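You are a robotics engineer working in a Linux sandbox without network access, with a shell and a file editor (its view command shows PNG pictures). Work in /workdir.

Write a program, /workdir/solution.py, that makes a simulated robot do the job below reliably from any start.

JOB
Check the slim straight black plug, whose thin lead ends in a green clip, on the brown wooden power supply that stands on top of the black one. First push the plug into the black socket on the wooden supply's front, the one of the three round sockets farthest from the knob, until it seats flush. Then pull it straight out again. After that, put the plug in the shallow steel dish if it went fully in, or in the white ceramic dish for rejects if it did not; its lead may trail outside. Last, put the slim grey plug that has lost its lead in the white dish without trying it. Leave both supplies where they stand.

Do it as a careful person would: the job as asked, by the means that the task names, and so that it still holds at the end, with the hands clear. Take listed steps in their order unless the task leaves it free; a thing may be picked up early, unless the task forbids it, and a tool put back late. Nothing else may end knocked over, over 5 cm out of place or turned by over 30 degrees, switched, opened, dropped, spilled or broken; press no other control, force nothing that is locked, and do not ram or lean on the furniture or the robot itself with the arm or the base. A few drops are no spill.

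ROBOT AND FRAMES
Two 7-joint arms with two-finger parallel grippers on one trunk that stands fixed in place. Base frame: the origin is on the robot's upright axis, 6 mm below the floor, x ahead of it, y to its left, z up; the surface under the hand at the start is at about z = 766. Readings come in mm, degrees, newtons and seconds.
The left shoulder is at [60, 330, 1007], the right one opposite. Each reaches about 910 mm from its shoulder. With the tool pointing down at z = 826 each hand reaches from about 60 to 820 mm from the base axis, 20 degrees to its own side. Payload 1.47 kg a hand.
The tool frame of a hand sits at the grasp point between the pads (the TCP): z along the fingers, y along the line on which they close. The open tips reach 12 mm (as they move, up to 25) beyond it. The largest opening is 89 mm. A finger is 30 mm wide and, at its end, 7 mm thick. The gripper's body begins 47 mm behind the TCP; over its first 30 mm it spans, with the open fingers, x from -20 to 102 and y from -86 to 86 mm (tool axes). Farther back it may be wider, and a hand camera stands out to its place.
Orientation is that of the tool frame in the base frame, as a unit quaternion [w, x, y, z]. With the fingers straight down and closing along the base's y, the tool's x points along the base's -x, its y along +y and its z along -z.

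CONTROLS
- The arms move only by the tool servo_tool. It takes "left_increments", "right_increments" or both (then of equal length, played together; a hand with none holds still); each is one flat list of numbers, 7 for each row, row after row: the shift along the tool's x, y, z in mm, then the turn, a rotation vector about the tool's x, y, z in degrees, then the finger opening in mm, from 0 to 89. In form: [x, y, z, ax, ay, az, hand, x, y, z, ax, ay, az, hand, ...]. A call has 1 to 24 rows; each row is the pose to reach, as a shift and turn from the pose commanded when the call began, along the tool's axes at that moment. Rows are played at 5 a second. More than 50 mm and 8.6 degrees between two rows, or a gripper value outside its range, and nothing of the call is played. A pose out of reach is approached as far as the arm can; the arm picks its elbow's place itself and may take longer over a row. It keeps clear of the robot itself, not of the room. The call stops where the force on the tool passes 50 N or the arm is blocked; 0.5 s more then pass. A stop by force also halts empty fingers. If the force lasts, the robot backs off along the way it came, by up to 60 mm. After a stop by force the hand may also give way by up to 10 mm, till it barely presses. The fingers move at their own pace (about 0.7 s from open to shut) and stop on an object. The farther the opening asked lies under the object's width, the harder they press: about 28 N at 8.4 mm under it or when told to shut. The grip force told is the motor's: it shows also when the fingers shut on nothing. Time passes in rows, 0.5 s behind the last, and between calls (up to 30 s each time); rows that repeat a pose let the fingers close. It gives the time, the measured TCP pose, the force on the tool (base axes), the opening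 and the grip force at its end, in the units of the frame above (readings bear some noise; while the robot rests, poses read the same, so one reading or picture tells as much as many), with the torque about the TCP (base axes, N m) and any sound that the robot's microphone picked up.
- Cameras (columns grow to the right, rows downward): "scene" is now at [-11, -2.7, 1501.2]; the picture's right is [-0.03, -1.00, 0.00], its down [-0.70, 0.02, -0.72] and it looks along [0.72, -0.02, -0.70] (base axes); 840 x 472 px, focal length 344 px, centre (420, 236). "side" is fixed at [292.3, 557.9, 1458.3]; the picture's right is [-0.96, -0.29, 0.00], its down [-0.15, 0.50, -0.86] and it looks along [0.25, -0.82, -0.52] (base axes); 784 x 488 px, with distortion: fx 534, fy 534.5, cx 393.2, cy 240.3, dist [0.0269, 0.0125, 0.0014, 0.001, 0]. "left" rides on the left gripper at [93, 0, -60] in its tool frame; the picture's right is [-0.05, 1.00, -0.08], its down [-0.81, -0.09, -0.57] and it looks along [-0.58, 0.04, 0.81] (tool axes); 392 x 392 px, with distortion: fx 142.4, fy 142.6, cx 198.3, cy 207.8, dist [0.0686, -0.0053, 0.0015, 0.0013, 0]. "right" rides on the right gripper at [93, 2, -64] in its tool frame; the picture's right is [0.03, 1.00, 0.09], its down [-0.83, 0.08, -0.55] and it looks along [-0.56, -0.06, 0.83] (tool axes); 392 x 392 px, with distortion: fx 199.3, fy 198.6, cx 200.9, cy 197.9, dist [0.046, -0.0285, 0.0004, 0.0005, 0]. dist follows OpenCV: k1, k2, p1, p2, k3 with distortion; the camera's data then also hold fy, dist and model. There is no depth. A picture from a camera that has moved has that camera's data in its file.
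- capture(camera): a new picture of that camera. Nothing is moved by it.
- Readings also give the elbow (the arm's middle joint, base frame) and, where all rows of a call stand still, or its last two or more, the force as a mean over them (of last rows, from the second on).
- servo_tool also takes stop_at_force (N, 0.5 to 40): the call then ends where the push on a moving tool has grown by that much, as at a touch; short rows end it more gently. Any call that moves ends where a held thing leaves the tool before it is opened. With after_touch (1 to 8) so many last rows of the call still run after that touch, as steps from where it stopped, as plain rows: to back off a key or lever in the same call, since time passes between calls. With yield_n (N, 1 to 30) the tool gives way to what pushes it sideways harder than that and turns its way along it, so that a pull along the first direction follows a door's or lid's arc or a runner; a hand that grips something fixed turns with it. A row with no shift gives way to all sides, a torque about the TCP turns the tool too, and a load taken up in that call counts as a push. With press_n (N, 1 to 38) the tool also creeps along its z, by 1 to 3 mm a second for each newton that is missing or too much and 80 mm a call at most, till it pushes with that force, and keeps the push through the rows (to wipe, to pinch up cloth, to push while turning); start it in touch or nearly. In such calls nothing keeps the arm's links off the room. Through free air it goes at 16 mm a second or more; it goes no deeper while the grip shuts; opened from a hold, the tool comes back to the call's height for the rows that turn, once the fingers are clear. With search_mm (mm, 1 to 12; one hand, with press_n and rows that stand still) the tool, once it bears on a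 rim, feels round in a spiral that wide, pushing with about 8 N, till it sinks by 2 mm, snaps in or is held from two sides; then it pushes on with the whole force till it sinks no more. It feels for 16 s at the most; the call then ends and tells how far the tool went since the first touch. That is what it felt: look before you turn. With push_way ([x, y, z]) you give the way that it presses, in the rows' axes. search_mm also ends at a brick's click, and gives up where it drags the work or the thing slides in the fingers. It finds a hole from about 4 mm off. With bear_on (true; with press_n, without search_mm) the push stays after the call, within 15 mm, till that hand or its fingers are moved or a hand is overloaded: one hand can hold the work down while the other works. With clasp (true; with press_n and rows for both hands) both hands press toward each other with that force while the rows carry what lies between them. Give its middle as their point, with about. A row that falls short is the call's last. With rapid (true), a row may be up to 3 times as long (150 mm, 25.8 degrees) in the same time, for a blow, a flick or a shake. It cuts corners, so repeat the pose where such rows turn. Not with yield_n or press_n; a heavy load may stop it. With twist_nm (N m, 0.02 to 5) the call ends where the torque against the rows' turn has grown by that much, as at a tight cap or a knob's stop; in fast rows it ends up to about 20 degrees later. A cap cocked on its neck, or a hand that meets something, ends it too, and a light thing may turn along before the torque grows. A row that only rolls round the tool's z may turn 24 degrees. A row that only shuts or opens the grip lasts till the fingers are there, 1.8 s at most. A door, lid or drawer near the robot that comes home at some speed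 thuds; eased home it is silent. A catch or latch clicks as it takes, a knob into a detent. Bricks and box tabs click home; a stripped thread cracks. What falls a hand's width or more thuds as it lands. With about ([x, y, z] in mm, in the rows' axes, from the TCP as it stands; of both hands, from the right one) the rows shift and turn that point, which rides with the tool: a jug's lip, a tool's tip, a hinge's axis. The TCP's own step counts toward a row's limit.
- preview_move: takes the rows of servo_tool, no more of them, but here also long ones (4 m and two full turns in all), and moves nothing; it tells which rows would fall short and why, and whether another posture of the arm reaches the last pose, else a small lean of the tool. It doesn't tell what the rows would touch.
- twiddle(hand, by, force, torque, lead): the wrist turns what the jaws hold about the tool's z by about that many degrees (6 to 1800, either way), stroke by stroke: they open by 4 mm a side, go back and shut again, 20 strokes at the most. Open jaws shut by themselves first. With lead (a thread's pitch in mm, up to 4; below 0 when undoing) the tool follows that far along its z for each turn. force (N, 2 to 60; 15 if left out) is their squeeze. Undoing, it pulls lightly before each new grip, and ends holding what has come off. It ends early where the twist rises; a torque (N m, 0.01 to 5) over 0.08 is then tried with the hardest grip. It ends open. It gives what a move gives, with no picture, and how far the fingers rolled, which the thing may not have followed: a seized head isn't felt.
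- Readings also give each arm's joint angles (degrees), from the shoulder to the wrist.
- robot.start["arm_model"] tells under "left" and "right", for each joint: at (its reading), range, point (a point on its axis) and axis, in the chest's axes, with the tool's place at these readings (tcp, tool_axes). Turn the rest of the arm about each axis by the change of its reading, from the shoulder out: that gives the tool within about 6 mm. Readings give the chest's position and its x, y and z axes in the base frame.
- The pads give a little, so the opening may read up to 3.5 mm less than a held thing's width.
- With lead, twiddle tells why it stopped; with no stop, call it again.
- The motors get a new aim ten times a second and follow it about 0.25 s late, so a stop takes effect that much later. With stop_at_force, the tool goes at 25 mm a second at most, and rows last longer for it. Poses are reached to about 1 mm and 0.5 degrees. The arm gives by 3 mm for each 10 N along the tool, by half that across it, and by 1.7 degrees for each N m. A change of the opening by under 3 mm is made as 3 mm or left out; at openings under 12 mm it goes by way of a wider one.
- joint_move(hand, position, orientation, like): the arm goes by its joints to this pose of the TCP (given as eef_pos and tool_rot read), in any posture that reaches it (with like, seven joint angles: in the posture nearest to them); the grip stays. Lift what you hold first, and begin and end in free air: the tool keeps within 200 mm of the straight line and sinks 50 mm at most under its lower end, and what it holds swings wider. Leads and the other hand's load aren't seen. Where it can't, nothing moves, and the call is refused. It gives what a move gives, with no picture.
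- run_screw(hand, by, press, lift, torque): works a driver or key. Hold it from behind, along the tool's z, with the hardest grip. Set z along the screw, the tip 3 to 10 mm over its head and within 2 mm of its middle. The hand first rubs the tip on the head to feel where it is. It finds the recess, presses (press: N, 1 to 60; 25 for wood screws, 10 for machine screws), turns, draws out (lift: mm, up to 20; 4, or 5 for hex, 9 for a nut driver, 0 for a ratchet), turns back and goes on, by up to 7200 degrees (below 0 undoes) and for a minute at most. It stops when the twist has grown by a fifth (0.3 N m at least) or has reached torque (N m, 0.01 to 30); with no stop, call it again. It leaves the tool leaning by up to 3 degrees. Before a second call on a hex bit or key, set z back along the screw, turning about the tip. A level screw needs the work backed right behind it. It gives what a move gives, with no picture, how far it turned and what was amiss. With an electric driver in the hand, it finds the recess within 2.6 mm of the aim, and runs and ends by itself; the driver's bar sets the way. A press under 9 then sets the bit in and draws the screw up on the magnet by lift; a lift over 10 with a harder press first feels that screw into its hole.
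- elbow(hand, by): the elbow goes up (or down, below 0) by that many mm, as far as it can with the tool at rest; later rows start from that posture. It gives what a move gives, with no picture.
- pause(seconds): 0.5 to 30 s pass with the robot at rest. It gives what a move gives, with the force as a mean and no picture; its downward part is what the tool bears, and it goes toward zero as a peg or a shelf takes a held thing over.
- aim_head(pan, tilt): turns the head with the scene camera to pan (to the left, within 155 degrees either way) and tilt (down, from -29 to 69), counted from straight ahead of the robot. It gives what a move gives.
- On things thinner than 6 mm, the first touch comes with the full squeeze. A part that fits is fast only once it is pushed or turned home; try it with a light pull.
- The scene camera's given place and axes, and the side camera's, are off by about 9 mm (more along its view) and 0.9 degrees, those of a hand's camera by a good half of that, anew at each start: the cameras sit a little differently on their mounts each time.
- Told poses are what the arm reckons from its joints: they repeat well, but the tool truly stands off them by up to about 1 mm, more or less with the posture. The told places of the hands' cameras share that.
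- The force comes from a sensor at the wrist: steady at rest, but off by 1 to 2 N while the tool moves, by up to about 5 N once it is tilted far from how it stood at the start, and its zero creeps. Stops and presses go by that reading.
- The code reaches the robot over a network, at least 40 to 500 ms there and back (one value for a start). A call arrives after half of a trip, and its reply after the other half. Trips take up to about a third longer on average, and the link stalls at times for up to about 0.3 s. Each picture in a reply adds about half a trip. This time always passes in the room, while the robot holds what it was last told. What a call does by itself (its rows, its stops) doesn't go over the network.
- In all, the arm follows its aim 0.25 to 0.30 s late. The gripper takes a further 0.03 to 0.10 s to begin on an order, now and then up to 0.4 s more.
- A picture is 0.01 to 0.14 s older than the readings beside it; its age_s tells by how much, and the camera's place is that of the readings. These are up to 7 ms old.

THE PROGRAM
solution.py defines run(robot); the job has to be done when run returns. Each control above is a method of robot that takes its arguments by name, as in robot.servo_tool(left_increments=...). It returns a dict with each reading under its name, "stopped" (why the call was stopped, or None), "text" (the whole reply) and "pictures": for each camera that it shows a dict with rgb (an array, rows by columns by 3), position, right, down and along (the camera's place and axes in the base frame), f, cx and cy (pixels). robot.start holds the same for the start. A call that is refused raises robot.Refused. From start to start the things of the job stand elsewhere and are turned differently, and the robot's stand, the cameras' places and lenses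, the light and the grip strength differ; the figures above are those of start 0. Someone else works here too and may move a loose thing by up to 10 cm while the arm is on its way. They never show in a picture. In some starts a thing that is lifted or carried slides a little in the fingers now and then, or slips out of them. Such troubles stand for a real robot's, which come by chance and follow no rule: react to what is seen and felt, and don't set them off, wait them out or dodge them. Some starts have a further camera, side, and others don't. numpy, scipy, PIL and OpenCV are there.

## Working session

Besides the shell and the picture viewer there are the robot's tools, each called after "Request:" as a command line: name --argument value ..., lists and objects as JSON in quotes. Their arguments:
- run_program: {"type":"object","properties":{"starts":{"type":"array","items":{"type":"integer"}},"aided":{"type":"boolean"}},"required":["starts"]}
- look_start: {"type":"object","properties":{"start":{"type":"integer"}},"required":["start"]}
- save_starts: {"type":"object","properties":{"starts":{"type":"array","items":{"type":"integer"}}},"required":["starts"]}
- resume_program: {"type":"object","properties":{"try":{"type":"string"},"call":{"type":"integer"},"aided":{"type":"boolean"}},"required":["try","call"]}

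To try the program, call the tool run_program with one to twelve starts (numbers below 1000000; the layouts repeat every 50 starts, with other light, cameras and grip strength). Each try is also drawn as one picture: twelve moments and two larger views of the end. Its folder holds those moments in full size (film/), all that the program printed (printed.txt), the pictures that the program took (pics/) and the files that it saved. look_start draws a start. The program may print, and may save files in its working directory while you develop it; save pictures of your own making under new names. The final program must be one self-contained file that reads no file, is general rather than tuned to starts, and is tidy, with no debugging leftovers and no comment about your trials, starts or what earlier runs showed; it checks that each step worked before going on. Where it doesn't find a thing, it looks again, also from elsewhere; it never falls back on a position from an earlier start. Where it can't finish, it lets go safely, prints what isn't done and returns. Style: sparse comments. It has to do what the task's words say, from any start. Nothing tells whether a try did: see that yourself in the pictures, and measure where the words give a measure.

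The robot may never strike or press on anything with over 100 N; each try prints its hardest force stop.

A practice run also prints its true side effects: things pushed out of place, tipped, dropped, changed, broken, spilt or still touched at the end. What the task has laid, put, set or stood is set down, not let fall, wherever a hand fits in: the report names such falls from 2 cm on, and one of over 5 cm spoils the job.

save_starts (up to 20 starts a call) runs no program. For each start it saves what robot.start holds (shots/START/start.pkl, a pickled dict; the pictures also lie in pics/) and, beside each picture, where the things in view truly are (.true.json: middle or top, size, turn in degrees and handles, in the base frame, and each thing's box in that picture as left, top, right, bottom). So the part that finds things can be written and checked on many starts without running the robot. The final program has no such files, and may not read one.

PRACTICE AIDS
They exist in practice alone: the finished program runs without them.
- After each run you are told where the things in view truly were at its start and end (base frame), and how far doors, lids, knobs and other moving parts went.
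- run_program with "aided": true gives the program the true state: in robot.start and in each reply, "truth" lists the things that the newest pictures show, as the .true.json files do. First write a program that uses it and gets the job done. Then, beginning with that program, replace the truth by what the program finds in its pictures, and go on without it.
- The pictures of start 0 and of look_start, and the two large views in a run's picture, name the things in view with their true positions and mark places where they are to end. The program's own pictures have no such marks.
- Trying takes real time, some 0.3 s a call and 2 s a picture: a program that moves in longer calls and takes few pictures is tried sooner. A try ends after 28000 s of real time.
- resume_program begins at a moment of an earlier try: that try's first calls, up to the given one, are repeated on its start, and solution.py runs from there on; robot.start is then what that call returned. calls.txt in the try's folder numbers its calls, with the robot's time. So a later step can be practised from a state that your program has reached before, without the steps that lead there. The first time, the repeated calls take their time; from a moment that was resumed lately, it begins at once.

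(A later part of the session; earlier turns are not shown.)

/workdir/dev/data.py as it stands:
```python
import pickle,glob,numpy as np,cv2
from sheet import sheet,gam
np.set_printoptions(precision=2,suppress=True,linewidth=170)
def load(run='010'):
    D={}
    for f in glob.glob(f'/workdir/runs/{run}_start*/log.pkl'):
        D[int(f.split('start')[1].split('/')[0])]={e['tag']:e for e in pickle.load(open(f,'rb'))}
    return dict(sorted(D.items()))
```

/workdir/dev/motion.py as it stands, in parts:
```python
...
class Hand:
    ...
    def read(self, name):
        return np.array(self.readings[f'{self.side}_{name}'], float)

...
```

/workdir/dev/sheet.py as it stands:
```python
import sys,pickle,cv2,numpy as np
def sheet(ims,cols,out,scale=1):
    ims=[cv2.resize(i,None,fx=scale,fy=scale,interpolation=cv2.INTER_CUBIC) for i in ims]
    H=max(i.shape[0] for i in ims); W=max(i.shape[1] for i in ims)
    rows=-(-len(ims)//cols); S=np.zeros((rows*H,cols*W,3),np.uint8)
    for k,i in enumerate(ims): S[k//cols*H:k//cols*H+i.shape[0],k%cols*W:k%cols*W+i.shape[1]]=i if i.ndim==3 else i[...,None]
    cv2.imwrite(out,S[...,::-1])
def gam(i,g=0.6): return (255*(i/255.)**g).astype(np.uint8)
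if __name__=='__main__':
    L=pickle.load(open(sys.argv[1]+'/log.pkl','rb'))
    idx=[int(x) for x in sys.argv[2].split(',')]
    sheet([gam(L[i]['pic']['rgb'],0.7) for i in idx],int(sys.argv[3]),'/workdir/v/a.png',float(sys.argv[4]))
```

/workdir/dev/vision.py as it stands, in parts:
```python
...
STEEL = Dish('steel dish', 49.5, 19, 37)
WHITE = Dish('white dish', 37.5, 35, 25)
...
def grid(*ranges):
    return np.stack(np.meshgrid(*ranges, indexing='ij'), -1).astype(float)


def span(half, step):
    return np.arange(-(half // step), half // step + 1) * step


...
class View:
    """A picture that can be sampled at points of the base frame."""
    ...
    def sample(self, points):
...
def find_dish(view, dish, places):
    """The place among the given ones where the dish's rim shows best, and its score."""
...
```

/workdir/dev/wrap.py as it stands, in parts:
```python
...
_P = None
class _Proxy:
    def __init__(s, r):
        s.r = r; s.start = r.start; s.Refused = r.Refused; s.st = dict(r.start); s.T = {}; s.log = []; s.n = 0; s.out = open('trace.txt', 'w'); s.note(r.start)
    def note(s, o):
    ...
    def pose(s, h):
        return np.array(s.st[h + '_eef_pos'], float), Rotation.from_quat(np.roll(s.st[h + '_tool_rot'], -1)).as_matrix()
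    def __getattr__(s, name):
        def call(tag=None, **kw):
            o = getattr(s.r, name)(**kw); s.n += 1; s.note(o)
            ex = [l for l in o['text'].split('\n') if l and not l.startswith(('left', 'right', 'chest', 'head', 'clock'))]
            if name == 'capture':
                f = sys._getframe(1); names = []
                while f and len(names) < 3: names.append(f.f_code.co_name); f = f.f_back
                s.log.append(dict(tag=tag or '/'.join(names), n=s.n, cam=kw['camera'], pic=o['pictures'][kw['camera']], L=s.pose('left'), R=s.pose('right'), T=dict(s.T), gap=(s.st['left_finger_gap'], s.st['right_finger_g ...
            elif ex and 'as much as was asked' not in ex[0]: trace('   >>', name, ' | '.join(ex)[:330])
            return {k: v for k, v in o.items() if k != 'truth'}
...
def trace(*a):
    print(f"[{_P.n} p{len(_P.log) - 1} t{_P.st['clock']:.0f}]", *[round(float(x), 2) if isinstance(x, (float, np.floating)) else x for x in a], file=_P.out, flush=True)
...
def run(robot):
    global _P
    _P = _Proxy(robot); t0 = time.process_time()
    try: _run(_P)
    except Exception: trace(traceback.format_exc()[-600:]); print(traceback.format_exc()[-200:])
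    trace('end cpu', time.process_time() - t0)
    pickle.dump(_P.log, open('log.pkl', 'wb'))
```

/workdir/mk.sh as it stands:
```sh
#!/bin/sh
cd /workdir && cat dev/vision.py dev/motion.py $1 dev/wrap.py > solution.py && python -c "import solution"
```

View /workdir/v/a.png

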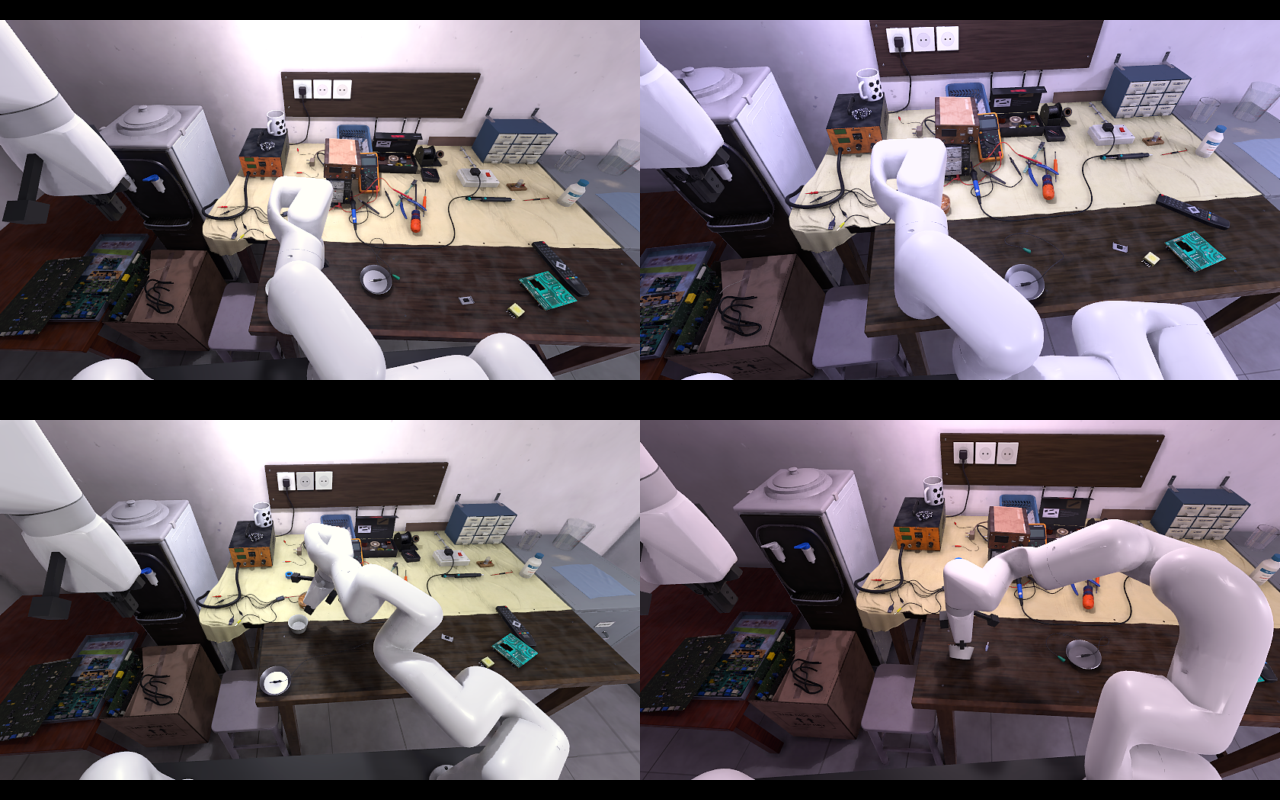

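```bash
cd /workdir && python -c "
import pickle
d=pickle.load(open('shots/0/start.pkl','rb')); m=d['arm_model']['right']
print(m)
"; python - <<'EOF'
s=open('/workdir/dev/wrap.py').read()
s=s.replace("            if name == 'capture':","            if name != 'capture': s.J.append((s.n, sys._getframe(2).f_code.co_name + '/' + sys._getframe(3).f_code.co_name, {h: (s.pose(h), s.st[h + '_joint angles'], s.st[h + '_elbow']) for h in ('left', 'right')}))\n            if name == 'capture':")
s=s.replace("s.log = []; s.n = 0;","s.log = []; s.J = []; s.n = 0;").replace("    pickle.dump(_P.log,","    pickle.dump(_P.J, open('joints.pkl', 'wb'))\n    pickle.dump(_P.log,")
open('/workdir/dev/wrap.py','w').write(s)
EOF
cat > dev/jt.py <<'EOF'
import pickle,sys,numpy as np
J=pickle.load(open(f'/workdir/runs/{sys.argv[1]}/joints.pkl','rb')); h=sys.argv[2] if len(sys.argv)>2 else 'right'; last=np.zeros(7)
for n,f,d in J:
    (p,R),q,e=d[h]; q=np.array(q)
    if abs(q-last).max()>12: print(n,f,p.astype(int),(R[:,2]*100).astype(int),'q',q.astype(int),'e',np.array(e).astype(int)); last=q
EOF
./mk.sh
```

```text
{'at': [66.15, -28.16, -24.89, 100.94, -11.84, 104.65, -139.11], 'range': [[-175.0, 175.0], [-116.0, 118.0], [-175.0, 175.0], [-3.0, 181.0], [-175.0, 175.0], [-95.0, 178.0], [-175.0, 175.0]], 'point': [[60.0, -330.0, 0.0], [60.0, -330.0, 0.0], [4.1, -456.5, 258.3], [41.3, -427.0, 280.8], [287.8, -234.8, 440.8], [287.8, -234.8, 440.8], [345.3, -185.1, 343.8]], 'axis': [[0.0, 0.0, 1.0], [-0.9146, 0.4044, 0.0], [-0.1908, -0.4316, 0.8817], [-0.6796, 0.7062, 0.1986], [0.7317, 0.6329, 0.253], [-0.6542, 0.7563, 0.0001], [0.0001, 0.0002, -1.0]], 'slides': [False, False, False, False, False, False, False], 'tcp': [345.3, -185.0, 194.0], 'tool_axes': [[-1.0, 0.0005, -0.0001], [0.0005, 1.0,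 0.0002], [0.0001, 0.0002, -1.0]]}
```

Request:
run_program --starts '[4]' --aided true

```text
start 4: the program ran to its end; ended at 138 s after 80 calls; force stops 0; side effects: none; picture: runs/015_start4/film.png
truly, at the start (base frame, mm): straight black plug middle [467.0, -64.0, 755.0], turned -5.0 degrees; wooden power supply middle [793.0, -138.0, 924.0], turned -95.0 degrees; steel parts dish middle [359.0, -205.0, 760.0], turned 111.0 degrees; straight grey plug middle [421.0, 33.0, 755.0], turned -102.0 degrees; white solvent dish middle [342.0, 102.0, 768.0], turned 7.0 degrees; wooden supply switch middle [699.0, -170.0, 939.0], turned to -12.0 degrees (shut -12.0, open 12.0); thin green-clip lead middle [392.0, -223.0, 757.0]; wooden supply knob middle [696.0, -172.0, 911.0], turned to -135.0 degrees (shut -135.0, open 135.0)
truly, at the end (base frame, mm): straight black plug middle [358.0, -205.0, 760.0], turned 3.0 degrees; wooden power supply middle [793.0, -138.0, 924.0], turned -96.0 degrees; steel parts dish middle [359.0, -204.0, 760.0], turned 111.0 degrees; straight grey plug middle [421.0, 33.0, 755.0], turned -102.0 degrees; white solvent dish middle [342.0, 102.0, 768.0], turned 7.0 degrees; flux tub middle [575.0, -7.0, 767.0], turned -107.0 degrees; thin green-clip lead middle [444.0, -234.0, 758.0]; test pin lead middle [589.0, 156.0, 753.0]; green test clip middle [369.0, -275.0, 756.0], turned -136.0 degrees; iron temperature wheel middle [612.0, -175.0, 769.0], turned to 25.0 degrees (shut -125.0, open 125.0); black supply lead middle [672.0, 2.0, 755.0]; lead junction block middle [666.0, 88.0, 757.0], turned 107.0 degrees; red supply lead middle [673.0, -22.0, 756.0]; usb test socket middle [574.0, 282.0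, 755.0], turned 168.0 degrees; angled black plug middle [703.0, -92.0, 764.0], turned -95.0 degrees; angled red plug middle [701.0, -121.0, 764.0], turned -95.0 degrees
truly, parts that move: wooden supply switch turns from -12 (shut) to 12 (open) degrees: -12 at the start, -12 to -12 on the way, -12 at the end; wooden supply knob turns from -135 (shut) to 135 (open) degrees: -135 at the start, -135 to -135 on the way, -135 at the end; iron temperature wheel turns from -125 (shut) to 125 (open) degrees: 25 at the start, 25 to 25 on the way, 25 at the end; voltage knob turns from -135 (shut) to 135 (open) degrees: -135 at the start, -135 to -135 on the way, -135 at the end; dc supply switch turns from -12 (shut) to 12 (open) degrees: -12 at the start, -12 to -12 on the way, -12 at the end; tweezer leaf turns from 0 (shut) to 3 (open) degrees: 3.2 at the start, 3.2 to 3.2 on the way, 3.2 at the end; nipper handle turns from 0 (shut) to 30 (open) degrees: 29.8 at the start, 29.8 to 29.8 on the way, 29.8 at the end
^^^^^^^^^^^^^^^^^^^^
  File "solution.py", line 349, in go
    raise Setback(f'the {self.side} hand did not reach {np.round(place)}')
<run_path>.Setback: the right hand did not reach [351.  49. 845.]
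```

```bash
cd /workdir && python dev/jt.py 015_start4; python dev/jt.py 015_start4 left
```

```text
1 park_left/find_supply [ 353 -168 1192] [   0    0 -100] q [  68  -26  -26  101  -11  102 -138] e [  48 -419 1291]
2 find_supply/run [ 329 -379 1199] [  0   0 -99] q [ 36 -38 -24 106 -15 108 -78] e [ -44 -433 1266]
5 look_from/find_supply [ 457 -101  966] [ 96  -6 -25] q [  46  -13    1  153 -110   54  142] e [  48 -340 1304]
7 look_from/find_supply [ 573 -115  896] [ 90  -6 -42] q [  37    9   -6  133 -123   37  147] e [ 143 -273 1287]
11 look_from/find_supply [612 -49 872] [ 90  -7 -42] q [  38   23   -3  119 -116   39  143] e [ 189 -231 1256]
13 shift/find_supply [532 -43 922] [ 90  -6 -42] q [  43    7    0  132 -106   44  137] e [ 125 -269 1291]
14 look_down/survey [440 -79 939] [  0  54 -83] q [-68  66 101 135 -50  50 -29] e [ 204 -558 1133]
16 look_down/survey [ 439 -280  940] [  0  54 -83] q [-97  78 106 135 -44  72 -52] e [  72 -619 1077]
18 look_down/survey [ 440 -480  940] [  0  54 -83] q [-107   81  104  115  -43   91  -75] e [  24 -620 1064]
20 go/pick [465 -86 844] [  5  81 -57] q [-73  90  78 138 -68  33 -38] e [ 192 -596  994]
32 go/aim_plug [596 -92 921] [ 86  33 -38] q [ -61   98   89  138 -156   60  122] e [ 245 -559  961]
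42 go/aim_plug [660 -98 921] [ 85  34 -38] q [ -56   95   89  124 -153   51  120] e [ 266 -542  977]
64 shift/try_plug [595 -92 922] [ 85  34 -39] q [ -61   93   89  137 -153   58  125] e [ 246 -561  987]
69 look_down/put [ 358 -290  869] [  0  54 -83] q [ -72   22   57  129 -162  -48   62] e [ 145 -446 1267]
71 go/put [ 359 -225  824] [  0  74 -67] q [ -65   40   51  132 -155  -39   51] e [ 186 -507 1209]
77 look_down/put [ 359 -275  829] [  0  54 -83] q [ -58   23   43  132 -156  -42   54] e [ 171 -442 1259]
80 go/pick [351  17 844] [  5   3 -99] q [ 98  84 -99 105 -94 -94 175] e [  67  -33 1041]
1 park_left/find_supply [ 300  329 1199] [  0   0 -99] q [  60  -48  -25  109  -21  114 -146] e [ -13  503 1237]
33 hold_supply/try_plug [ 429  220 1129] [ -8 -49 -86] q [ 47 -23 -39 112  15  85 -89] e [  32  410 1291]
34 go/hold_supply [ 647    0 1038] [ 68 -66 -30] q [ 63  15 -38 110 129  26 -98] e [ 143  238 1278]
35 go/hold_supply [730 -78 990] [ 67 -66 -31] q [ 55  41 -34  84 130  27 -86] e [ 211  158 1198]
66 shift/release_supply [ 647    0 1025] [ 67 -66 -31] q [ 61  16 -36 110 130  27 -99] e [ 146  235 1275]
67 release_supply/try_plug [ 429  220 1129] [ -8 -49 -86] q [ 48 -23 -39 112  15  85 -89] e [  32  411 1292]
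68 park_left/release_supply [ 300  329 1200] [  0   0 -99] q [  60  -48  -25  108  -20  114 -146] e [ -13  502 1238]
```

```bash
cd /workdir/dev && cat >> data.py <<'EOF'
def logs(run):
    return dict(sorted((int(f.split('start')[1].split('/')[0]),pickle.load(open(f,'rb'))) for f in glob.glob(f'/workdir/runs/{run}_start*/log.pkl')))
def mount(run,s):
    l=[x for x in open(f'/workdir/runs/{run}_start{s}/trace.txt') if '] mount' in x][-1]
    return np.array(l.split('mount [')[1].split(']')[0].split(),float)
EOF
python -c "
from data import *; from vision import *
L=logs('014'); A=[];B=[];C=[];E=[]
for s in (0,2,3,5,8,9,16):
    m=mount('014',s); l=L[s]; V=lambda e: View(e['pic'],e['R'][1]@m)
    o=[e for e in l if e['tag']=='over dish']; i=l.index(o[0]) if 0 else [k for k,e in enumerate(l) if e['tag']=='over dish'][0]
    A.append(cv2.resize(gam(o[0]['pic']['rgb']),(260,260))); B.append(cv2.resize(gam(o[1]['pic']['rgb']),(260,260)))
    P=grid(span(52,.4),span(52,.4),[0])[:,:,0]
    C.append(np.uint8(V(l[i+1]).sample(np.array(l[-1]['T']['steel parts dish']['centre'])+[0,0,-2]+P)))
    E.append(np.uint8(V(l[-1]).sample(np.array(l[-1]['T']['white solvent dish']['centre'])+[0,0,-10]+P)))
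    for e,d,n in ((o[0],STEEL,'steel parts dish'),(o[1],WHITE,'white solvent dish')):
        c=np.array(l[-1]['T'][n]['centre'])-[0,0,d.height/2]; p,q=find_dish(V(e),d,c+grid(span(60,3),span(60,3),[0])); print(s,(p-c)[:2],round(q,2),end=' ')
    print()
sheet(A+B+C+E,7,'../v/a.png',1)"
```

```text
0 [-1.5 -1.5] 0.9 0 [47.5 47.5] 0.39 
2 [-1.   0.5] 0.81 2 [ 42.5 -37. ] 0.42 
3 [0.5 1. ] 0.83 3 [2.5 4. ] 0.64 
5 [-1.5 -0.5] 0.83 5 [1.5 2. ] 0.61 
8 [-1.   1.5] 0.67 8 [2.5 4. ] 0.44 
9 [0.  1.5] 0.91 9 [-0.5  6.5] 0.58 
16 [0. 0.] 0.88 16 [4.  3.5] 0.47 
```

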